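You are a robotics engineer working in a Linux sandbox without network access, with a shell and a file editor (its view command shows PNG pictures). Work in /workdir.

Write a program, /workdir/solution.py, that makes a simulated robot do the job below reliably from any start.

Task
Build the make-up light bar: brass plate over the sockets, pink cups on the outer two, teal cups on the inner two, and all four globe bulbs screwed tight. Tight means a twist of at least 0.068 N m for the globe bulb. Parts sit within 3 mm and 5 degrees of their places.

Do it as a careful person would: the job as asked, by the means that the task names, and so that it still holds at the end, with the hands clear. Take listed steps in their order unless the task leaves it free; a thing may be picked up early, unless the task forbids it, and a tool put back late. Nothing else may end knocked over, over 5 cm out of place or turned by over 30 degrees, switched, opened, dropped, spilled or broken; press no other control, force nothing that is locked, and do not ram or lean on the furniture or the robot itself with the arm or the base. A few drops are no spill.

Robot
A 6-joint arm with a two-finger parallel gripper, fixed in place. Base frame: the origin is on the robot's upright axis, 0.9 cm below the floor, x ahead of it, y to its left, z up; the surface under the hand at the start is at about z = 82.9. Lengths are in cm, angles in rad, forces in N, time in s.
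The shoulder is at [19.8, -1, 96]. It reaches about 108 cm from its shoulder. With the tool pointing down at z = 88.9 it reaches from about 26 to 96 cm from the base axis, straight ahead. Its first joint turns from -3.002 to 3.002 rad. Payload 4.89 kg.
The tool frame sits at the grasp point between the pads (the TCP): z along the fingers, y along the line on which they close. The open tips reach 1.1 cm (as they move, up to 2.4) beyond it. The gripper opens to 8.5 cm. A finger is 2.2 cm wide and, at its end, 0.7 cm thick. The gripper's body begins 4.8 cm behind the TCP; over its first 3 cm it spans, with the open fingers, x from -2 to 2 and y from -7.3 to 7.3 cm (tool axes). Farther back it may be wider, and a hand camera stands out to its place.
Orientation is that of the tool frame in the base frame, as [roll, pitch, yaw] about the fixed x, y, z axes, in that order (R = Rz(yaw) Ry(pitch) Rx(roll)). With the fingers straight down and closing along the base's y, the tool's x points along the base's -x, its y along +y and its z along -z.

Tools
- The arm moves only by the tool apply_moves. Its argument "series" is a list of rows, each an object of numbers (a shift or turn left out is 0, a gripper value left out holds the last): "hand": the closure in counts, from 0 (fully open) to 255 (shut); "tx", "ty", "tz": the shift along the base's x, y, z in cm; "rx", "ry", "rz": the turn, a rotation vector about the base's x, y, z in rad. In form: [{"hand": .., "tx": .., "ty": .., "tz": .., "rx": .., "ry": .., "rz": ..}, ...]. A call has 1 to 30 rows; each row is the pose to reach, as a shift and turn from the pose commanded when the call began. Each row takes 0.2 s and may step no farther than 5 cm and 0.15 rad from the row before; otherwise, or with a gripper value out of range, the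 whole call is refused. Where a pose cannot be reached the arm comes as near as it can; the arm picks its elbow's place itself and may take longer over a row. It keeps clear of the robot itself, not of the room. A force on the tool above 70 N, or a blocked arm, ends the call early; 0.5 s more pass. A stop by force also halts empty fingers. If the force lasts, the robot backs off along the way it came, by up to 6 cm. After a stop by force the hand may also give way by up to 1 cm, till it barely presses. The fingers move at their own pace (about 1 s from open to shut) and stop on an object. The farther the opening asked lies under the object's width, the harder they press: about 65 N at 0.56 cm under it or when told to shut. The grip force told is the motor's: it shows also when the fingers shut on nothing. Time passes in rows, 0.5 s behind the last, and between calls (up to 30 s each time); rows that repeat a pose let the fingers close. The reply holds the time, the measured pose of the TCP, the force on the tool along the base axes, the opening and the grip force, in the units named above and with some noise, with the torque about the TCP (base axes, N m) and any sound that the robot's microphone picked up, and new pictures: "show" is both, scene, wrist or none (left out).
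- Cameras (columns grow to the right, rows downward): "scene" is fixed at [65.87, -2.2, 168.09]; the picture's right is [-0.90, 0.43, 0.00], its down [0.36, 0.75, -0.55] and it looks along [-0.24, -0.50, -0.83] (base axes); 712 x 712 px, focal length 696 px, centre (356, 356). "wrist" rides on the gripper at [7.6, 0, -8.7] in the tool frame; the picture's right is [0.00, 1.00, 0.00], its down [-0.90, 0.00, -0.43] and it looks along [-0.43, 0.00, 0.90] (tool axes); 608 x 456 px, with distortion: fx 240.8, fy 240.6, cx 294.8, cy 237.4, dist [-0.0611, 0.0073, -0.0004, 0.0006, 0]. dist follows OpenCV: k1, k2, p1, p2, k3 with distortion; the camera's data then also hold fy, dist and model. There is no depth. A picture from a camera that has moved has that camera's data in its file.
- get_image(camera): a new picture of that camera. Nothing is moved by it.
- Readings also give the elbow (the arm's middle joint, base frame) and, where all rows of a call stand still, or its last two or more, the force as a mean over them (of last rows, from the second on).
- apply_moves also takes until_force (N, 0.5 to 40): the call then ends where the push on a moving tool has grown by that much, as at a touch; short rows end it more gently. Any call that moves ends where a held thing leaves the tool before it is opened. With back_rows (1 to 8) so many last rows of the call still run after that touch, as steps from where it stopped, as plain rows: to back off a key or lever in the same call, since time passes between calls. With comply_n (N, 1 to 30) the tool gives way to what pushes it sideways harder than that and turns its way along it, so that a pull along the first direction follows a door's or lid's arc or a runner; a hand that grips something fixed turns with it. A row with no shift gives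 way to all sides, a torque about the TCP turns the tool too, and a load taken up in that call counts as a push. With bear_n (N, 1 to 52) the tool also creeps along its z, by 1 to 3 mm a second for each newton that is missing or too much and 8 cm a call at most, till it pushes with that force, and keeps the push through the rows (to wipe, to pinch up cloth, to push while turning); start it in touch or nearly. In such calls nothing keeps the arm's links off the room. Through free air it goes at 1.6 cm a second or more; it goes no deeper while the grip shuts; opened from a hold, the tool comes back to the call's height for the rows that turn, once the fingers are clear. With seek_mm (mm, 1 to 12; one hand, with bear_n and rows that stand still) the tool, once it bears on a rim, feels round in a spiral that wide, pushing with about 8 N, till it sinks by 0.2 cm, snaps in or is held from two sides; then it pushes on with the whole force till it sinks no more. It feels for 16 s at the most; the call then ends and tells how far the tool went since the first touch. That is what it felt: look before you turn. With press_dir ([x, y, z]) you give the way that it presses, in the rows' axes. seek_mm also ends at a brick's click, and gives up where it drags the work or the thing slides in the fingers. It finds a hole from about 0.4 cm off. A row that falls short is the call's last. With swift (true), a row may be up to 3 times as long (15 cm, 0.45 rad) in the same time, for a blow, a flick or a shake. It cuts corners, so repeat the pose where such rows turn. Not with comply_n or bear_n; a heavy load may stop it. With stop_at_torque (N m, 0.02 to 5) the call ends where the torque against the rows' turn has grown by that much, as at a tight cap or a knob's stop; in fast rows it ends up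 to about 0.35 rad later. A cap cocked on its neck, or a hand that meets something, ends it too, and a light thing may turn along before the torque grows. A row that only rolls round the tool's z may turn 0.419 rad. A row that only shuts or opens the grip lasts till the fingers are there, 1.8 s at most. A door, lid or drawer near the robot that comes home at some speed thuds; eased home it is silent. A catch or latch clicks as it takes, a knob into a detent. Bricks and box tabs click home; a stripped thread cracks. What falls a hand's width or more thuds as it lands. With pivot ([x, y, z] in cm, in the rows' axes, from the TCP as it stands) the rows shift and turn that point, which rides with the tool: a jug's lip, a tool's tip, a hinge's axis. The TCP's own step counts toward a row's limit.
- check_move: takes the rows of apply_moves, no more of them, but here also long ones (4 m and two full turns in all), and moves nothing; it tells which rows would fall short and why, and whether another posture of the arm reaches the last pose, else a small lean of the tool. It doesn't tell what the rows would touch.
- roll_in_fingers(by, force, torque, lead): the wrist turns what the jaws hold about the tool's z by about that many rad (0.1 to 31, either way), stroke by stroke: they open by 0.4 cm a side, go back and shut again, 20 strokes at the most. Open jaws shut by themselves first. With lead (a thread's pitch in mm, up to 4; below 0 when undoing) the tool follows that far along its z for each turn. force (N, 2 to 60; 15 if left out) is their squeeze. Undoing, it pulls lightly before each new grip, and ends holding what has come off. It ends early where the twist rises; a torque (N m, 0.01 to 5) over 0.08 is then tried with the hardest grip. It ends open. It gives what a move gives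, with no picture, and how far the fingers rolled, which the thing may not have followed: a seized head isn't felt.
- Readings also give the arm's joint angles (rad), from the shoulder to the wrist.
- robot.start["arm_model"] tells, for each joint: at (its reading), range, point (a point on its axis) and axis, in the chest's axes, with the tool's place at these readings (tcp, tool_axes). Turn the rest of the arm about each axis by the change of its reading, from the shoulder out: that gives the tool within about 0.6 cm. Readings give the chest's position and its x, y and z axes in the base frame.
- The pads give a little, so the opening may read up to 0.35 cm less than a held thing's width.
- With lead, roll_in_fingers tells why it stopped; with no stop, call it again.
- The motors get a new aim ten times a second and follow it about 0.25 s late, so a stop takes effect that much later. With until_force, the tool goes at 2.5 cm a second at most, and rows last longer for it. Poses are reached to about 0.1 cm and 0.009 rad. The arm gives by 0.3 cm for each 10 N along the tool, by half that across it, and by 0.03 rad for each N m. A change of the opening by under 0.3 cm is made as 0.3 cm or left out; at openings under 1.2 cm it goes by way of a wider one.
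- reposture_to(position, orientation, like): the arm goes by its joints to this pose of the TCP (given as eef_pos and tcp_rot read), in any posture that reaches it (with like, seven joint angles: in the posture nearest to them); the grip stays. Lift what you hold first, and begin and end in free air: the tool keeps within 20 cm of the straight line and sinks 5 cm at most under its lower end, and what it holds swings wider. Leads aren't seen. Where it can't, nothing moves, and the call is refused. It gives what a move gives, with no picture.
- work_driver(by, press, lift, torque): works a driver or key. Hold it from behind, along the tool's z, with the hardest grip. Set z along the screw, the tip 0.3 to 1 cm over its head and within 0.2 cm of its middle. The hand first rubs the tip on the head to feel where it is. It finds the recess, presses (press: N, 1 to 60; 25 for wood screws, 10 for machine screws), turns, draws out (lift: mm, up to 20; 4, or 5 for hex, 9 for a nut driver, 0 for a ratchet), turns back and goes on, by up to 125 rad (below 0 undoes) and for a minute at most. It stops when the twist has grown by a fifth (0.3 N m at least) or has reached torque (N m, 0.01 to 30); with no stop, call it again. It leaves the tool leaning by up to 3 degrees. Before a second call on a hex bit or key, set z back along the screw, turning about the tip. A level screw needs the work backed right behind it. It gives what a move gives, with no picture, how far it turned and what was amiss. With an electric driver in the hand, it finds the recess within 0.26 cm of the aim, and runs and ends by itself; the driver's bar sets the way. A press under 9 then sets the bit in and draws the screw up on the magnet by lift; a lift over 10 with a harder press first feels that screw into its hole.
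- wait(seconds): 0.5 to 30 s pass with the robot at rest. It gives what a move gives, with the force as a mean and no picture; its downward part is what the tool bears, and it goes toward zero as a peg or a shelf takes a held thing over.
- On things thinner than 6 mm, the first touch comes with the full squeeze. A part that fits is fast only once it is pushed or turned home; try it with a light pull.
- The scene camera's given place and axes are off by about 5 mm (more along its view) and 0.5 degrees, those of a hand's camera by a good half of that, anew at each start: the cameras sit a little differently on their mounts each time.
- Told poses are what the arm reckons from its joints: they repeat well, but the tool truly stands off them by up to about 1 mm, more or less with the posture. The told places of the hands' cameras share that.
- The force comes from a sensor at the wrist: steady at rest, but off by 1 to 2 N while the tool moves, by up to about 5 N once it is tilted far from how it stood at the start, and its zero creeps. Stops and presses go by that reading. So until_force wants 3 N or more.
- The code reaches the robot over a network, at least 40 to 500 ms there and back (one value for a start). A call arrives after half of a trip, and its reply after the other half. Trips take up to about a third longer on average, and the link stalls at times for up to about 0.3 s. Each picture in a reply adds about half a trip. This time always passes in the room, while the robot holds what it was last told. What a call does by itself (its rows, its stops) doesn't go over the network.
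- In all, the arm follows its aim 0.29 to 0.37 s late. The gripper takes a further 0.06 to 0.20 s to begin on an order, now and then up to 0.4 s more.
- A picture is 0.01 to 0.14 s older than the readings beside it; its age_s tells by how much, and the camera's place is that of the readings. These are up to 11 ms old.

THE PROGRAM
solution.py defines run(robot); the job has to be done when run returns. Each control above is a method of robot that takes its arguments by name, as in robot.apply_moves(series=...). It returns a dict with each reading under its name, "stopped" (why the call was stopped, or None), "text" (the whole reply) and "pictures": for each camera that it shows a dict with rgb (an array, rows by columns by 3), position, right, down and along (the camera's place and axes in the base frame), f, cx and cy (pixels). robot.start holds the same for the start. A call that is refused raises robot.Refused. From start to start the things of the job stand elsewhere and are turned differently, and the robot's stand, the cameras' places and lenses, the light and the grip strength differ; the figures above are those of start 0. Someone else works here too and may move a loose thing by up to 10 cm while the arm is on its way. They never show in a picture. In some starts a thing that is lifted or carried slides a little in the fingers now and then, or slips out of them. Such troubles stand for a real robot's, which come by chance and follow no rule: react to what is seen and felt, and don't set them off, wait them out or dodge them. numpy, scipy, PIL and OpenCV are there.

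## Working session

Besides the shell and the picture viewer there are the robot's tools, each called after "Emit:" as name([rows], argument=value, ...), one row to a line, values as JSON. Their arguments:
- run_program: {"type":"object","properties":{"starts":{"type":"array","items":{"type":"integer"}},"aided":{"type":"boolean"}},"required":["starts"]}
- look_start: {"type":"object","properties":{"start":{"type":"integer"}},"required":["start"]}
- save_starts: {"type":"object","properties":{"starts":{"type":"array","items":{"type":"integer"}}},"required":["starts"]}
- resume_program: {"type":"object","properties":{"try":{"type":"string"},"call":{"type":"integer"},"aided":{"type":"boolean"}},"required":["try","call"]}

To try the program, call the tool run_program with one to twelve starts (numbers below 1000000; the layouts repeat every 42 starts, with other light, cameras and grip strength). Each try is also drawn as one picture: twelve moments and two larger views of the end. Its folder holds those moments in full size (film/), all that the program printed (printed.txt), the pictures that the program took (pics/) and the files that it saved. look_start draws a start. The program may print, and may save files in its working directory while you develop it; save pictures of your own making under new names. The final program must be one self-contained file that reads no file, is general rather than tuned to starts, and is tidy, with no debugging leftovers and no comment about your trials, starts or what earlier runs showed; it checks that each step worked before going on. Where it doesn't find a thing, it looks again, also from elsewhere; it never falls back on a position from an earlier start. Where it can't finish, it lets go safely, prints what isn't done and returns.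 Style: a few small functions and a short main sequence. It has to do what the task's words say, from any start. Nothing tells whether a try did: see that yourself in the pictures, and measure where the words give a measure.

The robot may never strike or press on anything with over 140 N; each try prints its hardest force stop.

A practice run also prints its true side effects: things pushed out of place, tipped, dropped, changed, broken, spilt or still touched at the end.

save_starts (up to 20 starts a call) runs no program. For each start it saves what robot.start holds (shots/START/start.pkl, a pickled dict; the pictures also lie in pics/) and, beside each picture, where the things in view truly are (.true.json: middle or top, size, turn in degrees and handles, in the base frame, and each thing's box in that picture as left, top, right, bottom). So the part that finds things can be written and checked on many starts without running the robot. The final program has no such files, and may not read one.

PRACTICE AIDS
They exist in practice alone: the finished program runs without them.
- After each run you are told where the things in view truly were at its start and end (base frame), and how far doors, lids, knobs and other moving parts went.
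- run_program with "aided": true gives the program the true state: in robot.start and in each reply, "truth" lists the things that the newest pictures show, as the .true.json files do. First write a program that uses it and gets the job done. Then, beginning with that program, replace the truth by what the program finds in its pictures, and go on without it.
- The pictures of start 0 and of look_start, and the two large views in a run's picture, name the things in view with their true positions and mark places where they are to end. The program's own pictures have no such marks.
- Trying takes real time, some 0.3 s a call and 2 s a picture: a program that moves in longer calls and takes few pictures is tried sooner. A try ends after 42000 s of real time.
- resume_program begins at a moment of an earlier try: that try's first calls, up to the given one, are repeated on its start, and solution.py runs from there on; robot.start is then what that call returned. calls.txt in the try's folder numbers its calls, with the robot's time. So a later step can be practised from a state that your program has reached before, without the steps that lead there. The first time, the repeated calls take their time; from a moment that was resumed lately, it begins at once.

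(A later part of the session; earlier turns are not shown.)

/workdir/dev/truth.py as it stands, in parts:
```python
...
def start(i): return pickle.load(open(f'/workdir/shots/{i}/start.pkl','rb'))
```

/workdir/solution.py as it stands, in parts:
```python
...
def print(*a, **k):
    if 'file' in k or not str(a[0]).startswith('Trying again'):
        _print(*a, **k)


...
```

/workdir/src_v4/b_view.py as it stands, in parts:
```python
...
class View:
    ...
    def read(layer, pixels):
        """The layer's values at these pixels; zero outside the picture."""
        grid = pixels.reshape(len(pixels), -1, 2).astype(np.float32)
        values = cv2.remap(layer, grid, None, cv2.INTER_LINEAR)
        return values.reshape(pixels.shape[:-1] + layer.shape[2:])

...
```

```bash
cd /workdir && python dev/stats.py 037; cat src/a_head.py src/b_view.py
```

```text
('bar', 'sightings') 12 [23, 23, 23] 23.0 [23, 23]
('brass', 'gripN') 12 [18.1, 21.9, 27.0] 35.25 [43.5, 45.6]
('brass', 'in_hand q') 12 [0.55, 0.59, 0.6] 0.62 [0.65, 0.69]
('brass', 'loose q') 12 [1.34, 1.37, 1.37] 1.4 [1.47, 1.48]
('brass', 'seat dz') 12 [-0.16, -0.14, -0.13] -0.08 [-0.05, -0.05]
('brass', 'width') 12 [5.59, 5.59, 5.59] 5.6 [5.61, 5.62]
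('bulb', 'gripN') 48 [14.4, 15.3, 15.9] 18.0 [25.6, 25.9]
('bulb', 'in_hand q') 48 [0.85, 0.85, 0.9] 1.07 [1.17, 1.24]
('bulb', 'loose q') 48 [1.32, 1.34, 1.34] 1.39 [1.46, 1.47]
('bulb', 'seat dz') 48 [-0.45, -0.24, -0.03] 0.09 [0.23, 0.25]
('bulb', 'tight q') 48 [1.2, 1.2, 1.25] 1.35 [1.44, 1.44]
('bulb', 'tight tilt') 48 [0.0, 0.0, 0.0] 0.0 [0.0, 0.0]
('bulb', 'tight y') 48 [-0.12, -0.09, -0.09] -0.02 [0.04, 0.06]
('bulb', 'tight z') 48 [8.11, 8.14, 8.15] 8.22 [8.37, 8.37]
('bulb', 'torque') 48 [0.17, 0.19, 0.19] 0.23 [0.31, 0.31]
('bulb', 'width') 48 [4.95, 4.95, 4.95] 4.96 [4.98, 4.98]
('pink', 'gripN') 24 [17.3, 18.1, 21.4] 32.95 [42.6, 44.7]
('pink', 'in_hand q') 24 [0.97, 0.98, 0.98] 1.1 [1.26, 1.3]
('pink', 'loose q') 26 [0.0, 0.7, 1.17] 1.28 [1.35, 1.38]
('pink', 'seat dz') 24 [-0.03, 0.01, 0.01] 0.05 [0.13, 0.14]
('pink', 'width') 24 [3.31, 3.32, 3.33] 3.36 [3.4, 3.4]
('teal', 'gripN') 24 [16.5, 17.5, 17.5] 29.7 [42.5, 44.0]
('teal', 'in_hand q') 24 [0.96, 0.97, 1.01] 1.08 [1.18, 1.2]
('teal', 'loose q') 24 [1.16, 1.18, 1.19] 1.24 [1.3, 1.31]
('teal', 'seat dz') 24 [-0.03, -0.02, -0.02] 0.03 [0.13, 0.14]
('teal', 'width') 24 [3.27, 3.32, 3.32] 3.38 [3.4, 3.4]
"""Builds the make-up light bar: brass plate, pink and teal cups, four bulbs screwed tight.

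Lengths are in cm, angles in rad. A pose is a position and a 3 x 3 matrix of axes.
"""
from collections import namedtuple

import cv2
import numpy as np
from scipy.optimize import least_squares
from scipy.spatial.transform import Rotation

UP = np.array([0.0, 0.0, 1.0])
RNG = np.random.default_rng(0)

# The kit's nominal measures; heights count from the top of its board.
TABLE_Z, BOARD_SIZE, BOARD_THICK = 82.9, (55.0, 25.0), 1.2
PITCH, SOCKET_TOP, SOCKET_RADII = 8.5, 4.47, (0.65, 1.15)
PLATE_SIZE, PLATE_THICK, PLATE_SEAT, HOLE_RADIUS = (34.0, 5.6), 1.5, 2.5, 1.24
CUP_HEIGHT, CUP_RADII, CUP_FOOT = 2.0, (1.2, 1.7), (1.2, 2.12)
CUP_SKIRT = ((1.1, 1.68), (1.7, 2.17))  # depth, radius
HOLDER_TOP = 2.2
CUP_LIES, BULB_LIES = 1.83, 1.17  # the axis' tilt when lying on the side
GLOBE_RADIUS, STEM, STEM_STEPS = 2.5, 5.4, ((2.9, 3.6, 0.89), (4.1, 5.2, 0.56))  # from, to, radius
THREAD, LEAD, TIGHT = 6 * np.pi, 0.254, 0.068

# The robot's measures: the wrist lies behind the TCP, beside the arm's plane and off the forearm's end.
WRIST_BACK, WRIST_ASIDE, WRIST_LINK, WRIST_RANGE, ARM_LENGTH = 24.2, 13.4, 10.0, 2.9, 81.7
WIDE_OPEN, PLAY = 8.5, 1.4  # the fingers' full opening, and how much wider than a part they open


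class Trouble(Exception):
    """A step did not work out."""


# ---------------------------------------------------------------- geometry

def unit(v):
    return v / np.linalg.norm(v, axis=-1, keepdims=True)


def level(heading):
    """The level direction at this angle from the base's x."""
    return np.stack([np.cos(heading), np.sin(heading), 0 * heading], -1)


def bearing(v):
    return np.arctan2(v[1], v[0])


def turn(rotation_vector):
    return Rotation.from_rotvec(rotation_vector).as_matrix()


def wrap(angle):
    return (angle + np.pi) % (2 * np.pi) - np.pi


def apart(a, b):
    """The distance between points as seen from above."""
    return np.linalg.norm(a[..., :2] - b[..., :2], axis=-1)


class Pose:
    """A position with three axes (the columns of a matrix); both may be arrays of them."""

    def __init__(self, position, axes=np.eye(3)):
        self.position, self.axes = np.asarray(position, float), axes

    def __matmul__(self, other):
        return Pose(self.point(other.position), self.axes @ other.axes)

    def __add__(self, shift):
        return Pose(self.position + shift, self.axes)

    def point(self, local):
        return self.position + (self.axes @ np.asarray(local, float)[..., None])[..., 0]

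    def inverse(self):
        return Pose(-self.axes.T @ self.position, self.axes.T)

    def at_height(self, z):
        return self + (z - self.position[2]) * UP

    def heading(self):
        return bearing(self.axes[:, 0])

    def tilt(self):
        return np.arccos(np.clip(self.axes[2, 2], -1, 1))


def downward(heading, lean=0.0):
    """Tool axes with the fingers down and the camera toward the heading, leaning that way."""
    x = level(heading)
    return turn(lean * np.cross(UP, x)) @ np.column_stack([x, np.cross(x, UP), -UP])


def aimed(point, heading, lean, distance):
    """The tool pose whose fingers point at the point from this distance."""
    return Pose(point, downward(heading, lean)) @ Pose(-distance * UP)


def circle(centre, radius, axis=UP, count=32):
    """A circle as short strokes (..., count, 2, 3)."""
    u = unit(np.cross(axis, [0.6, 0.8, 0.0]))
    v = np.cross(axis, u)
    angle = (np.arange(count)[:, None] * 2 * np.pi / count + [-0.01, 0.01])[..., None]
    centre, u, v = (a[..., None, None, :] for a in (centre, radius * u, radius * v))
    return centre + u * np.cos(angle) + v * np.sin(angle)


def near_half(depth, radius, count):
    """The half of a ring round z that lies toward x."""
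    ring = circle(-depth * UP, radius, count=2 * count)
    return ring[ring[:, 0, 0] > 0]


def line(start, end, count):
    return np.linspace(start, end, count)[:, None] + np.outer([-0.01, 0.01], unit(np.subtract(end, start)))


def rigid(*strokes):
    """The outline of a thing whose edges are these strokes in its own frame."""
    strokes = np.concatenate(strokes)

    def outline(pose, eye):
        points = strokes.reshape(-1, 3) @ np.swapaxes(pose.axes, -1, -2) + pose.position[..., None, :]
        return points.reshape(points.shape[:-2] + strokes.shape)
    return outline


def turned(*strokes):
    """The outline of a thing that is round about its z; the strokes are those seen from its x."""
    def outline(pose, eye):
        z = pose.axes[..., 2]
        y = unit(np.cross(z, eye - pose.position))
        return rigid(*strokes)(Pose(pose.position, np.stack([np.cross(y, z), y, z], -1)), eye)
    return outline


def cup_outline(pose, eye):
    """A cup's edges as they show from above its rim or from under its skirt; edge on, it has none."""
    side = (unit(eye - pose.point(-UP)) * pose.axes[..., 2]).sum(-1)[..., None, None, None]
    return np.select([side > 0.2, side < -0.2], [cup_top_outline(pose, eye), cup_foot_outline(pose, eye)])


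def cup_halo(pose, eye):
    """A ring that shows just outside a cup, however that lies."""
    middle = pose.point(-UP)
    return circle(middle, 2.7, unit(middle - eye))


def globe_outline(pose, eye):
    ray = pose.position - eye
    shrink = 1 - GLOBE_RADIUS ** 2 / (ray * ray).sum(-1, keepdims=True)
    return circle(eye + ray * shrink, GLOBE_RADIUS * np.sqrt(shrink), unit(ray), 64)


def stem_outline(pose, eye):
    """A bulb's neck and base; strokes that the globe hides get no length."""
    strokes = bare_stem_outline(pose, eye)
    starts = strokes[..., :1, :]
    aside = np.cross(unit(starts - eye), (pose.position - eye)[..., None, None, :])
    return np.where(np.linalg.norm(aside, axis=-1, keepdims=True) < GLOBE_RADIUS + 0.1, starts, strokes)


ROW = np.outer(np.arange(4) - 1.5, [PITCH, 0, 0])
socket_outline = rigid(*(circle(0 * UP, r) for r in SOCKET_RADII))
plate_outline = rigid(*(circle(hole, HOLE_RADIUS) for hole in ROW),
                      *(line([-16, y, 0], [16, y, 0], 24) for y in (-PLATE_SIZE[1] / 2, PLATE_SIZE[1] / 2)))
cup_top_outline = turned(*(circle(0 * UP, r) for r in CUP_RADII), *(near_half(*ring, 16) for ring in CUP_SKIRT))
cup_foot_outline = turned(*(circle(-CUP_HEIGHT * UP, r, count=40) for r in CUP_FOOT), near_half(0, CUP_RADII[1], 16))
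bare_stem_outline = turned(*(near_half(end, r, 8) for _, end, r in STEM_STEPS),
                           *(line([0, y, -start], [0, y, -end], 5) for start, end, r in STEM_STEPS for y in (-r, r)))
plate_skin = rigid(*(line([-16, y, 0], [16, y, 0], 17) for y in (-1.8, 1.8)))
cup_skin = rigid(circle(-1.6 * UP, 1.9))
globe_skin = rigid(circle(0 * UP, 1.5))


# ---------------------------------------------------------------- pictures

class View:
    """A picture with its camera; `mount` is a small shift and turn of that camera."""

    def __init__(self, picture, mount=np.zeros(6)):
        self.picture = picture
        told = np.array([picture[k] for k in ("right", "down", "along")], float)
        self.eye = picture["position"] + mount[:3] @ told
        self.axes = turn(mount[3:]) @ told
        self.edge_fields = {}

    def project(self, points):
        p = self.picture
        local = ((points - self.eye) @ self.axes.T).astype(np.float32)
        depth = np.maximum(local[..., 2], 0.1)
        x, y = local[..., 0] / depth, local[..., 1] / depth
        k1, k2, p1, p2 = map(float, p.get("dist", np.zeros(5))[:4])
        r = np.minimum(x * x + y * y, 4)
        gain = 1 + r * (k1 + r * k2)
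        return np.stack([p["cx"] + p["f"] * (x * gain + 2 * p1 * x * y + p2 * (r + 2 * x * x)),
                         p["cy"] + p.get("fy", p["f"]) * (y * gain + p1 * (r + 2 * y * y) + 2 * p2 * x * y)], -1)

    @staticmethod
    def read(layer, pixels):
        """The layer's values at these pixels; zero outside the picture."""
        grid = pixels.reshape(len(pixels), -1, 2).astype(np.float32)
        values = cv2.remap(layer, grid, None, cv2.INTER_LINEAR)
        return values.reshape(pixels.shape[:-1] + layer.shape[2:])

    def shows(self, point):
        """Whether the point lies well inside the hand camera's picture, above the fingers."""
        column, row = self.project(point)
        return 30 < column < 578 and 25 < row < 270

    def ray_axes(self, point):
        """Axes whose z runs from the camera to the point and whose x is the picture's right."""
        z = unit(point - self.eye)
        y = unit(np.cross(z, self.axes[0]))
        return np.column_stack([np.cross(y, z), y, z])

    def colour(self, points):
        return self.read(self.picture["rgb"].astype(np.float32) / 255, self.project(points))

    def edges(self, blur):
        """Edge strength against its surroundings, as a vector at twice the gradient's angle."""
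        if blur not in self.edge_fields:
            image = cv2.GaussianBlur(self.picture["rgb"].astype(np.float32), (0, 0), blur)
            gy, gx = np.gradient(image, axis=(0, 1))
            energy = (gx * gx + gy * gy).sum(-1) + 1e-6
            around = cv2.GaussianBlur(energy, (0, 0), 2.5 * blur) + (4 / blur) ** 2
            field = np.dstack([(gx * gx - gy * gy).sum(-1), (2 * gx * gy).sum(-1)])
            self.edge_fields[blur] = field / np.sqrt(energy * around)[..., None]
        return self.edge_fields[blur]

    def match(self, strokes, blur=0.8):
        """How well each stroke lies on an edge: about 1 on a clear one, 0 on none."""
        ends = self.project(strokes)
        edge = self.read(self.edges(blur), ends.mean(-2))
        dx, dy = np.moveaxis(ends[..., 1, :] - ends[..., 0, :], -1, 0)
        along = edge[..., 0] * (dy * dy - dx * dx) - edge[..., 1] * 2 * dx * dy
        return np.maximum(along / (dx * dx + dy * dy + 1e-9), 0)


def greenest(rgb, share, slack=0.0):
    """Which colours are among the greenest share of them or within the slack of it, in any light."""
    greenness, lit = np.log((rgb[..., 1] + 0.02) / (rgb[..., 0] + 0.02)), rgb.max(-1) > 0.1
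    return lit & (greenness > np.quantile(np.r_[greenness[lit], 0], 1 - share) - slack)


def plane_grid(centre, reach, step):
    """Points (rows along y, columns along x) of a level square round the centre."""
    x, y = np.meshgrid(*[np.arange(-reach, reach + step / 2, step)] * 2)
    return centre + np.dstack([x, y, 0 * x])


def see_board(view, near):
    """The green board's middle, in reach and not far from `near`, and the way that it lies; or None."""
    grid = plane_grid(np.array([0.0, 0.0, TABLE_Z + BOARD_THICK]), 124, 1.0)
    possible = (apart(grid, 0 * UP) < 92) & (apart(grid, near) < 70)
    green = greenest(view.colour(grid), 0.03, slack=0.15).astype(np.float32)
    patch = plane_grid(np.zeros(3), 38, 1.0)
    board, best = None, 0.25
    for heading in np.radians(np.arange(0, 180, 2)):
        beyond = np.maximum(abs(patch @ level(heading)) - BOARD_SIZE[0] / 2,
                            abs(patch @ level(heading + np.pi / 2)) - BOARD_SIZE[1] / 2)
        inside, border, around = beyond < 0, (beyond > -3) & (beyond < 0), (beyond > 0) & (beyond < 4)
        kernel = (inside / inside.sum() + border / border.sum()) / 2 - around / around.sum()
        score = cv2.filter2D(green, -1, kernel, borderType=cv2.BORDER_CONSTANT) * possible
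        if score.max() > best:
            board, best = Pose(grid.reshape(-1, 3)[score.argmax()], turn(heading * UP)), score.max()
    return board


def tint_masks(rgb, green):
    """Where the colours are those of each part; the board's green serves as the white balance."""
    r, g, b = np.moveaxis(np.log((rgb + 0.02) / (green + 0.02)), -1, 0)
    red, blue, lit = r - g, b - g, rgb.max(-1) > 0.1
    return {"brass": lit & (red > 0.2) & (blue < -0.2),
            "teal": lit & (red < -0.2) & (blue > -0.1),
            "pink": lit & (red > 0.3) & (red < 1.0) & (blue > 0.14),
            "white": (g > 0.3) & (red > 0.03) & (red < 0.32) & (blue > 0.08)}


def spots(mask, grid, radius):
    """The middles of round patches of about this radius in the mask, the clearest first."""
    step = grid[0, 1, 0] - grid[0, 0, 0]
    out = apart(plane_grid(np.zeros(3), step * np.ceil(1.5 * radius / step), step), 0 * UP) / radius
    disc, around = (out > 0.4) & (out < 1), (out > 1.15) & (out < 1.5)
    kernel = disc / disc.sum() - around / around.sum()
    score = cv2.filter2D(mask.astype(np.float32), -1, kernel, borderType=cv2.BORDER_CONSTANT)
    return peaks(score, grid, 0.3)


def fit(views, outline, guess, reach, along=None):
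    """The pose near the guess whose outline lies best on the views' edges, and how well it does.

    reach: how far to search, as shifts along and turns about the axes `along` (the guess's own).
    """
    along = guess.axes if along is None else along

    def posed(change):
        return Pose(guess.position + change[..., :3] @ along.T, turn(change[..., 3:] @ along.T) @ guess.axes)

    reach = np.array(reach, float)
    pool = reach * RNG.uniform(-1, 1, (3000, 6)) * RNG.uniform(0, 1, (3000, 1)) ** 0.5
    for blur in [2.5] * 3 + [1.5] * 4 + [0.9] * 9:
        poses = posed(pool)
        score = np.mean([view.match(outline(poses, view.eye), blur).mean(-1) for view in views], 0)
        best = pool[np.argsort(-score)[:30]]
        a, b, c = best[RNG.integers(30, size=(3, 400))]
        children = a + (b - c) * RNG.uniform(0, 1, (400, 1)) + reach * RNG.normal(0, 0.01 * blur, (400, 6))
        pool = np.vstack([best, np.clip(children, -reach, reach)])
    return posed(best[:8].mean(0)), score.max()


def peaks(score, grid, floor):
    """The places of the score's local maxima, best first."""
    top = (score >= cv2.dilate(score, np.ones((11, 11)))) & (score > floor)
    return grid[top][np.argsort(-score[top])][:40]


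def rows_among(points):
    """Each set of four points that stand in a line at the sockets' pitch."""
    for i, end in enumerate(points):
        for start in points[:i]:
            row = np.linspace(start, end, 4)
            gaps = apart(row[:, None], points).min(1)
            if abs(apart(start, end) / (3 * PITCH) - 1) < 0.15 and gaps.max() < 0.45:
                yield row


def row_pose(view, row, heading):
    """The pose of a row, at the distance that its pitch tells and with its x about the heading."""
    middle = view.eye + (row.mean(0) - view.eye) * 3 * PITCH / apart(row[0], row[3])
    return Pose(middle, turn((heading + wrap(2 * (bearing(row[3] - row[0]) - heading)) / 2) * UP))


def bores(view, centre, reach):
    """Places near the centre, at its height, that show a dark bore in a white ring."""
    grid = plane_grid(centre, reach, 0.1)
    blue = view.colour(grid)[..., 2].copy()
    ring = cv2.circle(np.zeros((19, 19), np.uint8), (9, 9), 9, 1)
    return peaks(cv2.erode(blue, ring) - cv2.blur(blue, (7, 7)), grid, 0.08)


def see_socket(view, guess, reach):
    """The middle of the socket's top near the guess, taken at the guess's height, or None."""
    for spot in bores(view, guess, reach + 1)[:1]:
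        pose, quality = fit([view], socket_outline, Pose(spot), (0.25, 0.25, 0, 0, 0, 0))
        if quality > 0.35:
            return pose.position
    return None
```

```bash
cd /workdir && cat src/c_arm.py
```

```text
# ---------------------------------------------------------------- the arm

Posture = namedtuple("Posture", "stretch roll")


class Arm:
    """Moves the tool to absolute poses and keeps track of the pose last commanded."""

    def __init__(self, robot):
        self.robot, self.reply = robot, robot.start
        self.foot = np.add(robot.start["chest position"], robot.start["arm_model"]["point"][0])
        self.aim = self.tool
        self.mount = np.zeros(6)

    @property
    def tool(self):
        return Pose(self.reply["eef_pos"], Rotation.from_euler("xyz", self.reply["tcp_rot"]).as_matrix())

    def facing(self, point):
        """The heading from the point to the robot."""
        return bearing(self.foot - point)

    def posture(self, pose):
        """How far the arm is stretched and its last joint turned at this pose of the tool."""
        wrist = pose.point([0, 0, -WRIST_BACK]) - self.foot
        across = level(bearing(wrist) + np.arccos(min(WRIST_ASIDE / np.hypot(*wrist[:2]), 1)))
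        link = unit(np.cross(across, pose.axes[:, 2]))
        return Posture(np.linalg.norm(wrist + WRIST_LINK * link - WRIST_ASIDE * across), -bearing(link @ pose.axes))

    def roll_to(self, pose):
        return self.posture(pose).roll - self.posture(self.aim).roll

    def way_to(self, pose):
        return np.r_[pose.position - self.aim.position, Rotation.from_matrix(pose.axes @ self.aim.axes.T).as_rotvec()]

    def share_gone(self, way):
        """How much of the way the tool has gone; a turn of 0.1 rad weighs as much as 1 cm."""
        went = self.way_to(self.tool)
        went[5] = way[5] / 2 + wrap(went[5] - way[5] / 2)
        weighted = way * np.repeat([1, 100], 3)
        return went @ weighted / max(way @ weighted, 1e-9)

    def send(self, way, count, opening=None, rest=0, **options):
        """Go the way (a shift and a turn) in so many rows; tells whether it was stopped."""
        rows = [as_row(way * min(i / count, 1), opening) for i in range(1, count + rest + 1)]
        try:
            self.reply = self.robot.apply_moves(series=rows, **options)
        except self.robot.Refused as refusal:
            raise Trouble(f"a move was refused ({refusal})") from refusal
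        stopped = bool(self.reply["stopped"])
        if stopped:
            way = way * self.share_gone(way)
        self.aim = Pose(self.aim.position + way[:3], turn(way[3:]) @ self.aim.axes)
        if "bear_n" in options or np.linalg.norm(self.way_to(self.tool)[:3]) > 0.3:
            self.aim = self.tool
        return stopped

    def move(self, pose, opening=None, step=4.0, **options):
        """Go straight to the pose, turning the way round that the wrist allows."""
        if abs(self.roll_to(pose)) > 2.2:
            halfway = self.aim.axes @ turn(self.roll_to(pose) / 2 * UP)
            self.move(Pose((self.aim.position + pose.position) / 2, halfway), opening, step)
        way = self.way_to(pose)
        count = np.ceil(max(np.linalg.norm(way[:3]) / step, np.linalg.norm(way[3:]) / 0.14, 1))
        stopped = self.send(way, int(min(count, 28)), opening, **options)
        if "until_force" not in options and np.linalg.norm(pose.position - self.tool.position) > 0.5:
            raise Trouble(self.reply["stopped"] or "the hand did not get where it was sent")
        return stopped

    def hover(self, pose, opening=None, step=4.0):
        """Go to a pose in free air, or a little inward of it if the arm's reach ends before it."""
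        try:
            self.move(pose, opening, step)
        except Trouble:
            if self.reply["stopped"]:
                raise
            self.move(pose + 4 * level(self.facing(pose.position)), opening, step)

    def feel_to(self, pose, force=5.0):
        """Go gently toward the pose; tells whether something was touched on the way."""
        return self.move(pose, step=0.3, until_force=force)

    def swing_toward(self, point):
        """Turn the whole arm a little toward the point, which takes its elbow away from the stand."""
        axes = turn(np.clip(wrap(self.facing(point) - self.facing(self.aim.position)), -0.3, 0.3) * UP)
        self.move(Pose(self.foot, axes) @ (self.aim + -self.foot))

    def grip(self, opening):
        self.send(np.zeros(6), 1, opening, rest=2)

    def holds(self, width=None):
        """Whether the fingers press on something, of this width if one is given."""
        return self.reply["gripper_force"] > 5 and (width is None or abs(self.reply["width"] - width) < 0.25)

    def look(self, pose=None, opening=None):
        """The hand camera's view from the pose, once the arm is still."""
        self.move(pose or self.aim, opening, rest=2, show="wrist")
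        return View(self.reply["pictures"]["wrist"], self.mount)

    def reaches(self, pose):
        """Whether the tool can take the pose, with some reach and some turn of the wrist to spare."""
        stretch, roll = self.posture(pose)
        if stretch > ARM_LENGTH - 2 or abs(roll) > WRIST_RANGE:
            return False
        unrolled = Pose(pose.position, pose.axes @ turn(-self.roll_to(pose) * UP))
        return "would fall short" not in self.robot.check_move(series=[as_row(self.way_to(unrolled))])

    def view_of(self, point, offset, heading=None):
        """A view with the point at this offset from the tool, which leans to reach; else None."""
        for lean in (0, 0.2, 0.35, 0.5, 0.6, 0.75):
            axes = downward(self.facing(point) if heading is None or lean else heading, lean)
            pose = Pose(point - axes @ offset, axes)
            if self.reaches(pose):
                return self.look(pose, WIDE_OPEN)
        return None


def as_row(way, opening=None):
    row = dict(zip(("tx", "ty", "tz", "rx", "ry", "rz"), map(float, way)))
    if opening is not None:
        row["hand"] = float(np.clip(255 * (1 - opening / WIDE_OPEN), 0, 255))
    return row
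```

```bash
cd /workdir && cat src/d_task.py
```

```text
# ---------------------------------------------------------------- the parts and where they are

# A part's frame sits in the middle of its top (a bulb's: of its globe), with z along its axis.
# skin: where it shows its tint; radius, below, above: its extent; width: where it is gripped;
# grip: the TCP's height over it; seat: its height over the socket's top once it is on;
# height, spread: where it may be over the board; loose: how far a guess may be off (shifts, turns).
Part = namedtuple("Part", "name tint outline skin radius below above width grip seat height spread loose")
PLATE = Part("brass plate", "brass", plate_outline, plate_skin, radius=2.8, below=PLATE_THICK, above=0.0,
             width=5.6, grip=0.9, seat=PLATE_SEAT - SOCKET_TOP, height=1.5, spread=5.0,
             loose=(1.0, 1.0, 1.5, 0.9, 0.2, 0.06))
PINK = Part("pink cup", "pink", cup_outline, cup_skin, radius=2.1, below=CUP_HEIGHT, above=0.0,
            width=3.35, grip=1.45, seat=0.03, height=3.45, spread=3.05, loose=(1.2, 1.2, 1.4, 0.45, 0.45, 0.3))
TEAL = PINK._replace(name="teal cup", tint="teal")
BULB = Part("bulb", "white", globe_outline, globe_skin, radius=GLOBE_RADIUS, below=STEM, above=GLOBE_RADIUS,
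            width=5.0, grip=0.5, seat=STEM - 1.0, height=5.0, spread=4.5, loose=(1.3, 1.3, 2.0, 0, 0, 0))
CUPS = (PINK, TEAL)
CUP_RESTS = turn([(0, 0, 0), (np.pi, 0, 0), *CUP_LIES * level(np.arange(6) * np.pi / 3)])
GOOD_FIT = 0.8


def board_guesses(arm):
    """Yields where the board seems to be: to the fixed camera, then to the hand's as it looks round."""
    home = arm.aim
    yield see_board(View(arm.robot.start["pictures"]["scene"]), home.position)
    for swing in (0, 0.5, -0.5, 1.0, -1.0):
        arm.hover(arm.aim.at_height(home.position[2]))
        yield see_board(arm.look(Pose(arm.foot, turn(swing * UP)) @ (home + -arm.foot)), home.position)


def find_bar(arm):
    """A rough pose of the sockets' row, with y toward the robot, and the board's colour."""
    for board in filter(None, board_guesses(arm)):
        along = board.heading() + np.pi * (np.sin(arm.facing(board.position) - board.heading()) < 0)
        arm.swing_toward(board.position)
        for x, y in ((-9, 3), (0, 8), (9, 3), (-9, -2)):
            spot = board.position + turn(along * UP) @ (x, y, 0)
            view = arm.view_of(spot, (3, 0, 24), along + np.pi / 2)
            for row in rows_among(bores(view, spot + SOCKET_TOP * UP, 25)) if view else []:
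                colours = view.colour(plane_grid(board.position, 12, 0.5))
                return row_pose(view, row, along), np.median(colours[greenest(colours, 0.45)], 0)
    raise Trouble("the light bar is nowhere to be seen")


def sight_sockets(arm, bar):
    """Look at the row from many sides; gives (picture, socket, pixel) for each socket seen."""
    sightings = []
    for side, lean, x, distance in ((1, 0, 0, 20), (1, 0, -8, 8), (0, 0, -4, 10), (1, 0.45, 8, 10),
                                    (1, -0.4, 0, 12), (2, 0.3, 4, 10), (2, -0.1, -6, 8)):
        axes = downward(bar.heading() + side * np.pi / 2, lean)
        pose = Pose(bar.point([x, 0, 0]) - axes @ (3, 0, distance), axes)
        if arm.reaches(pose):
            view = arm.look(pose)
            for k, guess in enumerate(bar.point(ROW)):
                top = see_socket(view, guess, 1.5) if view.shows(guess) else None
                if top is not None:
                    sightings.append((view.picture, k, view.project(top)))
    return sightings


def calibrate(arm, bar):
    """The exact pose of the sockets' row; corrects the hand camera's place along with it."""
    def misses(p):
        tops = Pose(p[6:9], turn(p[9] * UP)).point(ROW * p[10])
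        pixels = [View(picture, p[:6]).project(tops[k]) - pixel for picture, k, pixel in sightings]
        return np.r_[np.ravel(pixels) / 0.3, p[:3] / 0.3, p[3:6] / 0.006, (p[10] - 1) / 0.01]

    def slopes(p):
        return np.transpose([(misses(p + d) - misses(p - d)) / 2e-3 for d in 1e-3 * np.eye(11)])

    for _ in range(3):
        sightings = sight_sockets(arm, bar)
        best = least_squares(misses, np.r_[arm.mount, bar.position, bar.heading(), 1], slopes, loss="soft_l1")
        arm.mount, bar = best.x[:6], Pose(best.x[6:9], turn(best.x[9] * UP))
        if len(sightings) >= 12 and np.median(abs(best.fun)) < 1:
            return bar
    raise Trouble("the sockets cannot be measured")


class Bench:
    """What is known of the work place: the bar, the parts on it and the loose things round it."""

    def __init__(self, arm):
        self.arm = arm
        rough, self.green = find_bar(arm)
        self.bar = calibrate(arm, rough)
        self.floor = self.bar.position[2] - SOCKET_TOP
        self.across = self.bar.heading() + np.pi / 2
        self.placed, self.loose, self.holders = [], {}, []
        self.look_first, self.bumps = {}, []

    def spot(self, x, y):
        """A point on the board: x along the bar from its middle, y toward the robot."""
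        return self.bar.point([x, y, -SOCKET_TOP])

    def covers(self, point, margin=0.0):
        """Whether the point is on the board or on the free table before and beside it."""
        x, y, _ = self.bar.inverse().point(point)
        return -40 - margin < x < 56 + margin and -24 - margin < y < 21 + margin

    def place_of(self, part, socket):
        return self.bar @ Pose((0 if socket is None else ROW[socket]) + part.seat * UP)

    def columns(self):
        """The known things as upright columns: x, y, top, radius and whether the top is a dome."""
        along = self.bar.point(np.outer(np.linspace(-15, 15, 16), [1, 0, 0]))
        things = self.placed + [(part, pose) for part, poses in self.loose.items() for pose in poses]
        return np.array([[*p[:2], self.floor + PLATE_SEAT, 2.7, 0] for p in along]
                        + [[*p, SOCKET_RADII[1], 0] for p in self.bar.point(ROW)]
                        + [[*p[:2], self.floor + HOLDER_TOP, 1.9, 0] for p in self.holders]
                        + [[*(pose.position + part.above * UP), part.radius, part is BULB] for part, pose in things])

    def top_under(self, points, margin):
        """The height of the highest known thing within the margin of each point."""
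        columns = self.columns()
        top, radius, dome = columns[:, 2:].T
        out = np.maximum(apart(points[..., None, :], columns) - margin, 0)
        sag = dome * (radius - np.sqrt(np.maximum(radius ** 2 - out ** 2, 0)))
        return np.where(out < radius, top - sag, 0).max(-1)

    def rise(self):
        """Take the hand up over everything on the board."""
        self.arm.hover(self.arm.aim.at_height(max(self.arm.aim.position[2], self.floor + 13.5)))


def guesses(bench, view, part, centre):
    """Rough poses at which the view may show such a part."""
    grid = plane_grid(np.r_[centre[:2], bench.floor + part.height], 26, 0.2 if part is PLATE else 0.3)
    if part is PLATE:
        holes = peaks(view.match(circle(grid, HOLE_RADIUS, count=16), 1.0).mean(-1), grid, 0.4)
        return [row_pose(view, row, bench.bar.heading()) for row in rows_among(holes)][:8]
    mask = tint_masks(view.colour(grid), bench.green)[part.tint]
    return [Pose(spot) for spot in spots(mask, grid, part.radius) if bench.covers(spot, 2)][:12]


def is_tinted(bench, views, part, pose):
    """Whether the views show the part's colour at this pose; a fallen cup's must also end round it."""
    def share(strokes):
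        colours = [view.colour(strokes(pose, view.eye)) for view in views]
        return tint_masks(np.array(colours), bench.green)[part.tint].mean()

    if part in CUPS and pose.tilt() > 0.7:
        return share(part.skin) > 0.4 and share(cup_halo) < 0.12
    return share(part.skin) > 0.2


def locate(bench, views, part, guess, reach, along=None):
    """The part's pose near the guess and how well it fits; a cup may have fallen over."""
    starts, shares = [guess], [1.0]
    if part in CUPS:
        starts, shares = [Pose(guess.point(-UP) + axes[:, 2], axes) for axes in CUP_RESTS], [1.4, 0.8]
    best, best_quality = guess, 0
    for pose in starts:
        for share in shares:
            pose, quality = fit(views, part.outline, pose, share * np.array(reach), along)
            rests = pose.position[2] < bench.floor + part.height + part.spread + 0.5
            if quality > best_quality and rests and is_tinted(bench, views, part, pose):
                best, best_quality = pose, quality
        if best_quality > GOOD_FIT and best.tilt() < 0.7:
            break
    return best, best_quality


def survey(bench, view, part, centre):
    """The poses of the loose parts of this kind that the view shows."""
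    found = []
    for guess in guesses(bench, view, part, centre):
        reach, axes = part.loose, None
        if part is not PLATE:
            axes = view.ray_axes(guess.position)
            reach = (1.0, 1.0, part.spread / abs(axes[2, 2])) + reach[3:]
        pose, quality = locate(bench, [view], part, guess, reach, axes)
        known = found + [place for kind, place in bench.placed if kind is part]
        is_new = all(np.linalg.norm(pose.position - other.position) > 2.5 for other in known)
        if quality > GOOD_FIT and is_new and bench.covers(pose.position):
            found.append(pose)
    return found


def with_stem(views, globe, reach):
    """A bulb's pose, turned to where its stem shows; unturned where the globe hides that."""
    pose, quality = fit(views, stem_outline, globe, (0, 0, 0, reach, reach, 0))
    return pose if quality > 0.52 else globe


def close_views(bench, part, point):
    """Yields two close views of the point and, if more is needed, these with two from the sides."""
    height = max(7.0, bench.top_under(point, 12) + 3 - point[2])
    heading = bench.across if part is PLATE else bench.arm.facing(point)
    bench.rise()
    views = []
    for stations in ([(0, (4, -4, height + 3)), (0, (0, 0, height))],
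                     [(1.6, (2, 0, height + 2)), (-1.6, (2, 0, height + 2))]):
        views += filter(None, [bench.arm.view_of(point, offset, heading + side) for side, offset in stations])
        if views:
            yield views


def inspect(bench, part, guess):
    """The part's pose as close views show it, or None if it is not there."""
    for views in close_views(bench, part, guess.position):
        pose, quality = locate(bench, views, part, guess, part.loose)
        if quality < 0.55:
            break
        if part is BULB:
            pose = with_stem(views, Pose(pose.position), 3.0)
        lying = part is BULB and pose.position[2] < bench.floor + STEM - 0.6
        if quality > GOOD_FIT and not (lying and pose.tilt() < 0.1):
            return pose if pose.tilt() > 0.08 else Pose(pose.position, turn(pose.heading() * UP))
    return None


def lookouts(bench, part):
    """Places to look for a part from above: where one was last left, then all round the board."""
    places = [(x, y) for y in (-9, 4, 15) for x in ((30, 0, 15, -20) if part in CUPS else (0, 30, 15, -20))]
    if part in bench.look_first:
        x, y, _ = bench.bar.inverse().point(bench.look_first[part])
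        places.insert(0, (x, max(y, -14)))
    return [bench.spot(x, y) for x, y in places + [(44, 6)]]


def search(bench, part, near):
    """Find a loose part, if possible the nearest; where one proves not to be there, look afresh."""
    stations, dismissed = lookouts(bench, part), []
    near = bench.look_first.pop(part, near)
    while stations:
        bench.rise()
        view = bench.arm.view_of(stations[0], (3, 0, 24))
        found = bench.loose[part] = survey(bench, view, part, stations[0]) if view else []
        if view and not bench.holders:
            bench.loose[BULB] = survey(bench, view, BULB, stations[0])
            bench.holders = [bulb.position for bulb in bench.loose[BULB]]
        fresh = [pose for pose in found if all(apart(pose.position, point) > 3 for point in dismissed)]
        if not fresh:
            stations.pop(0)
            continue
        guess = min(fresh, key=lambda pose: apart(pose.position, near))
        pose = inspect(bench, part, guess)
        if pose is not None:
            found.remove(guess)
            return pose
        dismissed.append(guess.position)
    raise Trouble(f"no {part.name} is to be seen")


# ---------------------------------------------------------------- handling

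def tip_length(opening):
    """How far the finger tips reach beyond the TCP."""
    return 2.5 - 1.4 * (opening / WIDE_OPEN) ** 2


def hand_points(opening):
    """Points on the outside of the fingers, the gripper's body and its camera."""
    half, tip = opening / 2, tip_length(opening)
    corners = ((1.1, half, tip), (1.1, half + 0.7, tip), (1.1, half + 0.8, -0.5), (1.9, half + 2.2, -2.5),
               (2, half / 2 + 5.2, -5), (2, half / 2 + 5.2, -8), (2, 3.5, -4.8), (2, 0, -4.8), (4, 3, -9), (4, 3, -16))
    points = [(sx * x, sy * y, z) for x, y, z in corners for sx in (-1, 0, 1) for sy in (-1, 1)]
    return np.array(points + [(x, y, -7.5) for x in (6, 10) for y in (-4, 0, 4)])


def ways_to_grip(part, pose):
    """Tool poses that would grip the part, each with how awkward it makes the carrying."""
    if part is PLATE:
        for x in np.arange(-8.4, 8.5, 1.4):
            for heading in (np.pi, 0):
                yield pose @ Pose([x, 0, part.grip], downward(heading)), 0.1 * abs(x)
        return
    for heading in np.radians(np.arange(0, 360, 10)):
        if part is BULB:  # leaning, so that the camera sees the stem; or with the tips, just to shift it
            for lean in (0.25, 0.45, 0.6, 0.75):
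                yield pose @ aimed(0 * UP, heading, lean, part.grip), 2 * lean
            yield aimed(pose.position, heading, 0, tip_length(part.width) + 0.1), 4
        elif pose.tilt() < 1.2:
            for lean in (0, 0.2, 0.35, 0.5, 0.7, 0.9):
                yield pose @ aimed(0.55 * np.sin(lean) * UP, heading, lean, part.grip), 2 * lean
        else:  # a fallen cup is taken by its skirt, to tip it up in steps
            for back, cost in ((0.55, 0), (0, 3)):
                yield pose @ aimed(-1.85 * UP, heading, pose.tilt() - back, 1.1), cost


def best_grip(bench, part, pose):
    """The handiest tool pose within reach that grips the part and keeps clear of other things."""
    ground = min(bench.floor, pose.position[2] - 1.5)
    options = []
    for tool, cost in ways_to_grip(part, pose):
        lean = np.pi - tool.tilt()
        if lean < 1.1:
            points = tool.point(hand_points(part.width + PLAY))
            clash = np.maximum(np.maximum(bench.top_under(points, 0.2), ground) - points[:, 2], 0).sum()
            bumps = sum(np.linalg.norm(bump.position - tool.position) < 1.3
                        and np.linalg.norm(bump.axes - tool.axes) < 0.7 for bump in bench.bumps)
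            cost += 3 * (clash + bumps + lean ** 2) + 0.3 * abs(bench.arm.posture(tool).roll)
            options.append((cost, tool))
    for _, tool in sorted(options, key=lambda option: option[0]):
        if bench.arm.reaches(tool):
            return tool
    raise Trouble(f"the {part.name} is out of reach")


def approach(arm, tool, opening):
    """Come down to the pose, the last bit along the fingers; tells whether the hand got there."""
    before = tool @ Pose(-3 * UP)
    arm.hover(arm.aim + 8 * np.sin(tool.tilt()) * UP)
    arm.hover(before.at_height(max(arm.aim.position[2], before.position[2])), opening)
    touched = arm.feel_to(before, 6) or arm.feel_to(tool, 6)
    return not touched or np.linalg.norm(arm.tool.position - tool.position) < 0.4


def pick(bench, part, pose, tool):
    """Grip the part with the hand at this pose; gives the part's pose in the tool's frame."""
    arm = bench.arm
    if not approach(arm, tool, part.width + PLAY):
        bench.bumps.append(tool)
        raise Trouble(f"something is in the way round the {part.name}")
    held = arm.tool.inverse() @ pose
    arm.grip(part.width - 0.4)
    check_hold(arm, part)
    return Pose(held.position * [1, 0, 1], held.axes)


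def check_hold(arm, part):
    if not arm.holds(part.width):
        raise Trouble(f"the {part.name} is not in the fingers")


def in_hand(arm, part, held, view):
    """The held part's pose in the tool's frame, corrected if the view shows that it has slid."""
    before = arm.tool @ held
    turns = (0, 0, 0) if part is BULB else (0.03, 0.4, 0.03)
    pose, quality = fit([view], part.outline, before, (1.0, 0.15, 1.0) + turns, arm.tool.axes)
    if part is BULB:
        pose = with_stem([view], pose, 0.4)
    marks = ROW[1:3] if part is PLATE else np.outer([0, -part.below], UP)
    shift = np.linalg.norm(view.project(pose.point(marks)) - view.project(before.point(marks)), axis=1).max()
    return arm.tool.inverse() @ pose if quality > 0.5 and shift > 2.5 else held


def tool_for(bench, part, held, place):
    """The tool pose that has the held part at the place; a round part may be turned any way."""
    if part is PLATE:
        return place @ held.inverse()
    axes = downward(bench.across)
    axes = Rotation.align_vectors([UP], [axes @ held.axes[:, 2]])[0].as_matrix() @ axes
    return Pose(place.position - axes @ held.position, axes)


def tool_for_shifting(bench, part, held):
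    """The tool pose that lays the held part on the board's free end, handier than it lay."""
    lean = np.clip(np.pi - held.tilt() - (BULB_LIES if part is BULB else 0), 0, 0.7)
    roll = np.clip(-bearing(-held.axes[:, 2]), -2.2, 2.2)
    axes = downward(bench.across, lean) @ turn(roll * UP)
    return Pose(bench.spot(24, -7) - axes @ held.position, axes)


def carry(bench, part, held, tool):
    """Lift the part over what stands on the way and take the hand to above this pose."""
    arm = bench.arm
    now, goal = arm.tool @ held, tool @ held
    ends = 1.2 * ROW if part is PLATE else 0 * ROW
    top = bench.top_under(np.linspace(now.point(ends), goal.point(ends), 30), part.radius + 0.8).max()
    height = max(max(top, bench.bar.position[2]) + part.below + 1.3, now.position[2] + 2)
    arm.move(arm.aim + 2 * UP, step=0.7)
    arm.hover(arm.aim + (height - now.position[2] - 2) * UP, step=2)
    check_hold(arm, part)
    arm.move(tool + (height - goal.position[2]) * UP, step=2.5)
    check_hold(arm, part)


def set_down(bench, part, held, tool):
    carry(bench, part, held, tool)
    bench.arm.feel_to(tool + -0.3 * UP, 4)


def seat(bench, part, held, socket):
    """Lower the held part onto its socket (the plate: onto all four); tells whether it went home."""
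    arm = bench.arm
    for _ in range(3):
        aside = (0 if part is PLATE else -8) * level(bench.across)
        carry(bench, part, held, tool_for(bench, part, held, bench.place_of(part, socket) + aside))
        view = arm.look()
        held = in_hand(arm, part, held, view)
        if part is not PLATE:
            expected = bench.bar.point(ROW[socket])
            top = see_socket(view, expected, 1.0) if view.shows(expected) else None
            bench.bar += 0 if top is None else top - expected
        home = tool_for(bench, part, held, bench.place_of(part, socket))
        arm.move(home + (part.below - part.seat + 0.9) * UP, step=2)
        arm.feel_to(home + -0.5 * UP)
        if arm.holds(part.width) and arm.tool.position[2] > home.position[2] + 0.5:
            arm.send(np.zeros(6), 4, bear_n=8, seek_mm=5, press_dir=[0, 0, -1])
            arm.feel_to(arm.aim.at_height(home.position[2] - 0.5))
        if not arm.holds(part.width) or arm.tool.position[2] < home.position[2] + 0.5:
            return True
    return False


def let_go(bench):
    """Open the fingers a little, draw them back and rise."""
    arm = bench.arm
    if arm.holds():
        arm.grip(arm.reply["width"] + PLAY)
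    arm.move(arm.aim @ Pose(-4 * UP), step=2, until_force=20)
    bench.rise()


def pull_clear(bench, plate):
    """Dip the shut fingers' corner into a hole of the plate and draw it away from the bar."""
    arm = bench.arm
    away = -level(bench.across)
    hole = min(plate.point(ROW[1:3]), key=lambda point: point @ away)
    corner = Pose([-1.1, 0, tip_length(0)])
    approach(arm, Pose(hole + 0.3 * away - 0.8 * UP, downward(bench.across, -0.4)) @ corner.inverse(), 0)
    arm.feel_to(arm.aim + (3 * away + 0.1 * UP), 20)


def sits(bench, part, socket):
    """Look whether the part shows at its place as well as in any pose near it, and note it if so."""
    place = bench.place_of(part, socket)
    rivals = [place @ Pose([x, 0, 0]) for x in ((-PITCH, 0, PITCH) if part is PLATE else (0,))]
    for views in close_views(bench, part, place.position):
        pose, quality = fit(views, part.outline, place, 0.35 * np.array(part.loose))
        needed = max(GOOD_FIT, *(fit(views, part.outline, rival, part.loose)[1] for rival in rivals)) - 0.1
        if quality > needed and pose.tilt() < 0.15 and is_tinted(bench, views, part, pose):
            bench.placed.append((part, pose))
            bench.look_first.pop(part, None)
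            return True
    return False


def bring(bench, part, socket, pose):
    """Take the part to its socket, or else lay it handier; tells whether it went home."""
    from_bar = bench.bar.inverse().point(pose.position)
    if part is PLATE and -7 < from_bar[1] < 0 and from_bar[2] < part.seat - 0.5:
        pull_clear(bench, pose)
        return False
    if part in CUPS and pose.tilt() >= 1.2:
        part = part._replace(width=2 * part.radius)
    tool = best_grip(bench, part, pose)
    held = pick(bench, part, pose, tool)
    if np.pi - held.tilt() > 1.0:
        tool = tool_for_shifting(bench, part, held)
    elif seat(bench, part, held, socket):
        return True
    set_down(bench, part, held, tool)
    return False


def install(bench, part, socket):
    """Fetch a part and put it on its socket; tells whether it is seen to sit there."""
    if part in bench.look_first and sits(bench, part, socket):
        return True
    pose = search(bench, part, bench.place_of(part, socket).position)
    try:
        went_home = bring(bench, part, socket, pose)
    finally:
        bench.look_first[part] = bench.arm.tool.position
    let_go(bench)
    return went_home and sits(bench, part, socket)


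def twist(arm, angle, rate, limit):
    """Turn the gripped bulb in along its thread; gives how far it went and whether it was stopped."""
    before = arm.aim.heading()
    way = np.r_[0, 0, -LEAD * angle / (2 * np.pi), 0, 0, -angle]
    stopped = arm.send(way, int(np.ceil(angle / rate)), stop_at_torque=limit)
    return wrap(before - arm.aim.heading() - angle / 2) + angle / 2, stopped


def regrip(arm, heading):
    arm.grip(BULB.width + 1.0)
    back = wrap(heading - arm.aim.heading() - 2.0) + 2.0
    arm.send(np.r_[0, 0, 0, 0, 0, back], max(1, int(np.ceil(abs(back) / 0.4))))
    arm.grip(BULB.width - 0.35)
    check_hold(arm, BULB)


def turn_till_tight(arm, first):
    """Turn in strokes that begin at the heading `first`, slowly near the thread's end."""
    turned, room, snug = 0.0, 0.0, False
    for _ in range(60):
        if room < 0.2:
            regrip(arm, first)
            room = 4.05
        if turned < THREAD - 1.4:
            angle, stopped = twist(arm, min(room, THREAD - 1.3 - turned), 0.2, 0.2)
        elif not snug:
            angle, stopped = twist(arm, min(room, 1.15), 0.04, 0.035)
            snug = stopped
        else:
            angle, stopped = twist(arm, min(room, 0.23), 0.008, 0.2)
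        turned, room = turned + angle, room - angle
        if stopped:
            arm.send(np.r_[0, 0, 0, 0, 0, -0.01], 1, rest=2)
            if arm.reply["torque"][2] > 2 * TIGHT:
                return True
        if turned > THREAD + 2 * np.pi:
            break
    return False


def screw(bench, socket):
    """Screw in the bulb that was placed last; tells whether it is felt tight and seen sunk."""
    arm = bench.arm
    top, globe = bench.bar.point(ROW[socket]), bench.placed[-1][1]
    first = arm.facing(top) + 2.0
    if not approach(arm, aimed(np.r_[top[:2], globe.position[2]], first, 0, BULB.grip), BULB.width + PLAY):
        raise Trouble("something is in the way round the bulb")
    tight = turn_till_tight(arm, first)
    let_go(bench)
    globe = inspect(bench, BULB, globe)
    return tight and globe is not None and globe.position[2] - top[2] < BULB.seat - 0.35


# ---------------------------------------------------------------- the job

def complete(bench, step, *arguments):
    """Repeat a step till its own check tells that it is done; what is held at a mishap is put down."""
    arm = bench.arm
    for _ in range(8):
        try:
            if step(bench, *arguments):
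                return
        except Trouble as trouble:
            print(f"Trying again: {trouble}.")
            if arm.holds():
                arm.feel_to(arm.aim.at_height(bench.floor), 4)
            let_go(bench)
    raise Trouble("this step does not work out")


def run(robot):
    steps = [("the brass plate", install, PLATE, None)]
    for cup, k in ((PINK, 0), (PINK, 3), (TEAL, 1), (TEAL, 2)):
        steps += [(f"the {cup.name} on socket {k + 1}", install, cup, k)]
    for k in range(4):
        steps += [(f"the bulb in socket {k + 1}", install, BULB, k), (f"tightening bulb {k + 1}", screw, k)]
    arm = Arm(robot)
    try:
        bench = Bench(arm)
        while steps:
            complete(bench, *steps[0][1:])
            steps.pop(0)
        print("The light bar is built.")
    except Trouble as trouble:
        print(f"Stopped: {trouble}. Not done: {', '.join(step[0] for step in steps)}.")
        if arm.holds():
            arm.grip(arm.reply["width"] + PLAY)
    arm.feel_to(arm.aim + 6 * UP, 10)
```

```bash
cd /workdir && cat src/a_head.py src/b_view.py src/c_arm.py src/d_task.py > solution.py && wc -l solution.py && awk 'length>120{print FILENAME": "FNR": "length}' solution.py; python -m pyflakes solution.py 2>&1 | head; python - <<'E'
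import ast,re,collections
s=open('/workdir/solution.py').read()
t=ast.parse(s)
names=set()
for n in ast.walk(t):
    if isinstance(n,(ast.FunctionDef,ast.ClassDef)): names.add(n.name)
for n in t.body:
    if isinstance(n,ast.Assign):
        for x in ast.walk(n.targets[0]):
            if isinstance(x,ast.Name): names.add(x.id)
for n in sorted(names):
    if len(re.findall(r'\b'+n+r'\b',s))<2: print('unused',n)
E
grep -n -B3 -A2 '^# ------' solution.py | head -80; grep -n -i 'truth\|open(\|pickle\|debug\|trial' solution.py; grep -n 'print(' solution.py
```

```text
1026 solution.py
python3.13: No module named pyflakes
unused __add__
unused __matmul__
unused run
32-    """A step did not work out."""
33-
34-
35:# ---------------------------------------------------------------- geometry
36-
37-def unit(v):
--
176-globe_skin = rigid(circle(0 * UP, 1.5))
177-
178-
179:# ---------------------------------------------------------------- pictures
180-
181-class View:
--
351-    return None
352-
353-
354:# ---------------------------------------------------------------- the arm
355-
356-Posture = namedtuple("Posture", "stretch roll")
--
476-
477-
478-
479:# ---------------------------------------------------------------- the parts and where they are
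480-
481-# A part's frame sits in the middle of its top (a bulb's: of its globe), with z along its axis.
--
720-    raise Trouble(f"no {part.name} is to be seen")
721-
722-
723:# ---------------------------------------------------------------- handling
724-
725-def tip_length(opening):
--
989-    return tight and globe is not None and globe.position[2] - top[2] < BULB.seat - 0.35
990-
991-
992:# ---------------------------------------------------------------- the job
993-
994-def complete(bench, step, *arguments):
1002:            print(f"Trying again: {trouble}.")
1021:        print("The light bar is built.")
1023:        print(f"Stopped: {trouble}. Not done: {', '.join(step[0] for step in steps)}.")
```

```bash
cd /workdir && python - <<'E'
import re
p='src/c_arm.py'
s=open(p).read().rstrip('\n')+'\n'
open(p,'w').write(s)
E
cat src/a_head.py src/b_view.py src/c_arm.py src/d_task.py > solution.py; python - <<'E'
s=open('/workdir/solution.py').read()
print(s.count('\n\n\n\n'))
import re
for m in re.finditer(r'# -{20}',s): print(repr(s[m.start()-6:m.start()]))
compile(s,'s','exec')
E
md5sum solution.py; cp solution.py final_candidate_1.py
```

```text
0
'"""\n\n\n'
'5))\n\n\n'
'one\n\n\n'
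'row\n\n\n'
'n")\n\n\n'
'.35\n\n\n'
75296ce3c5228bbbaf769e273a7d5bae  solution.py
```

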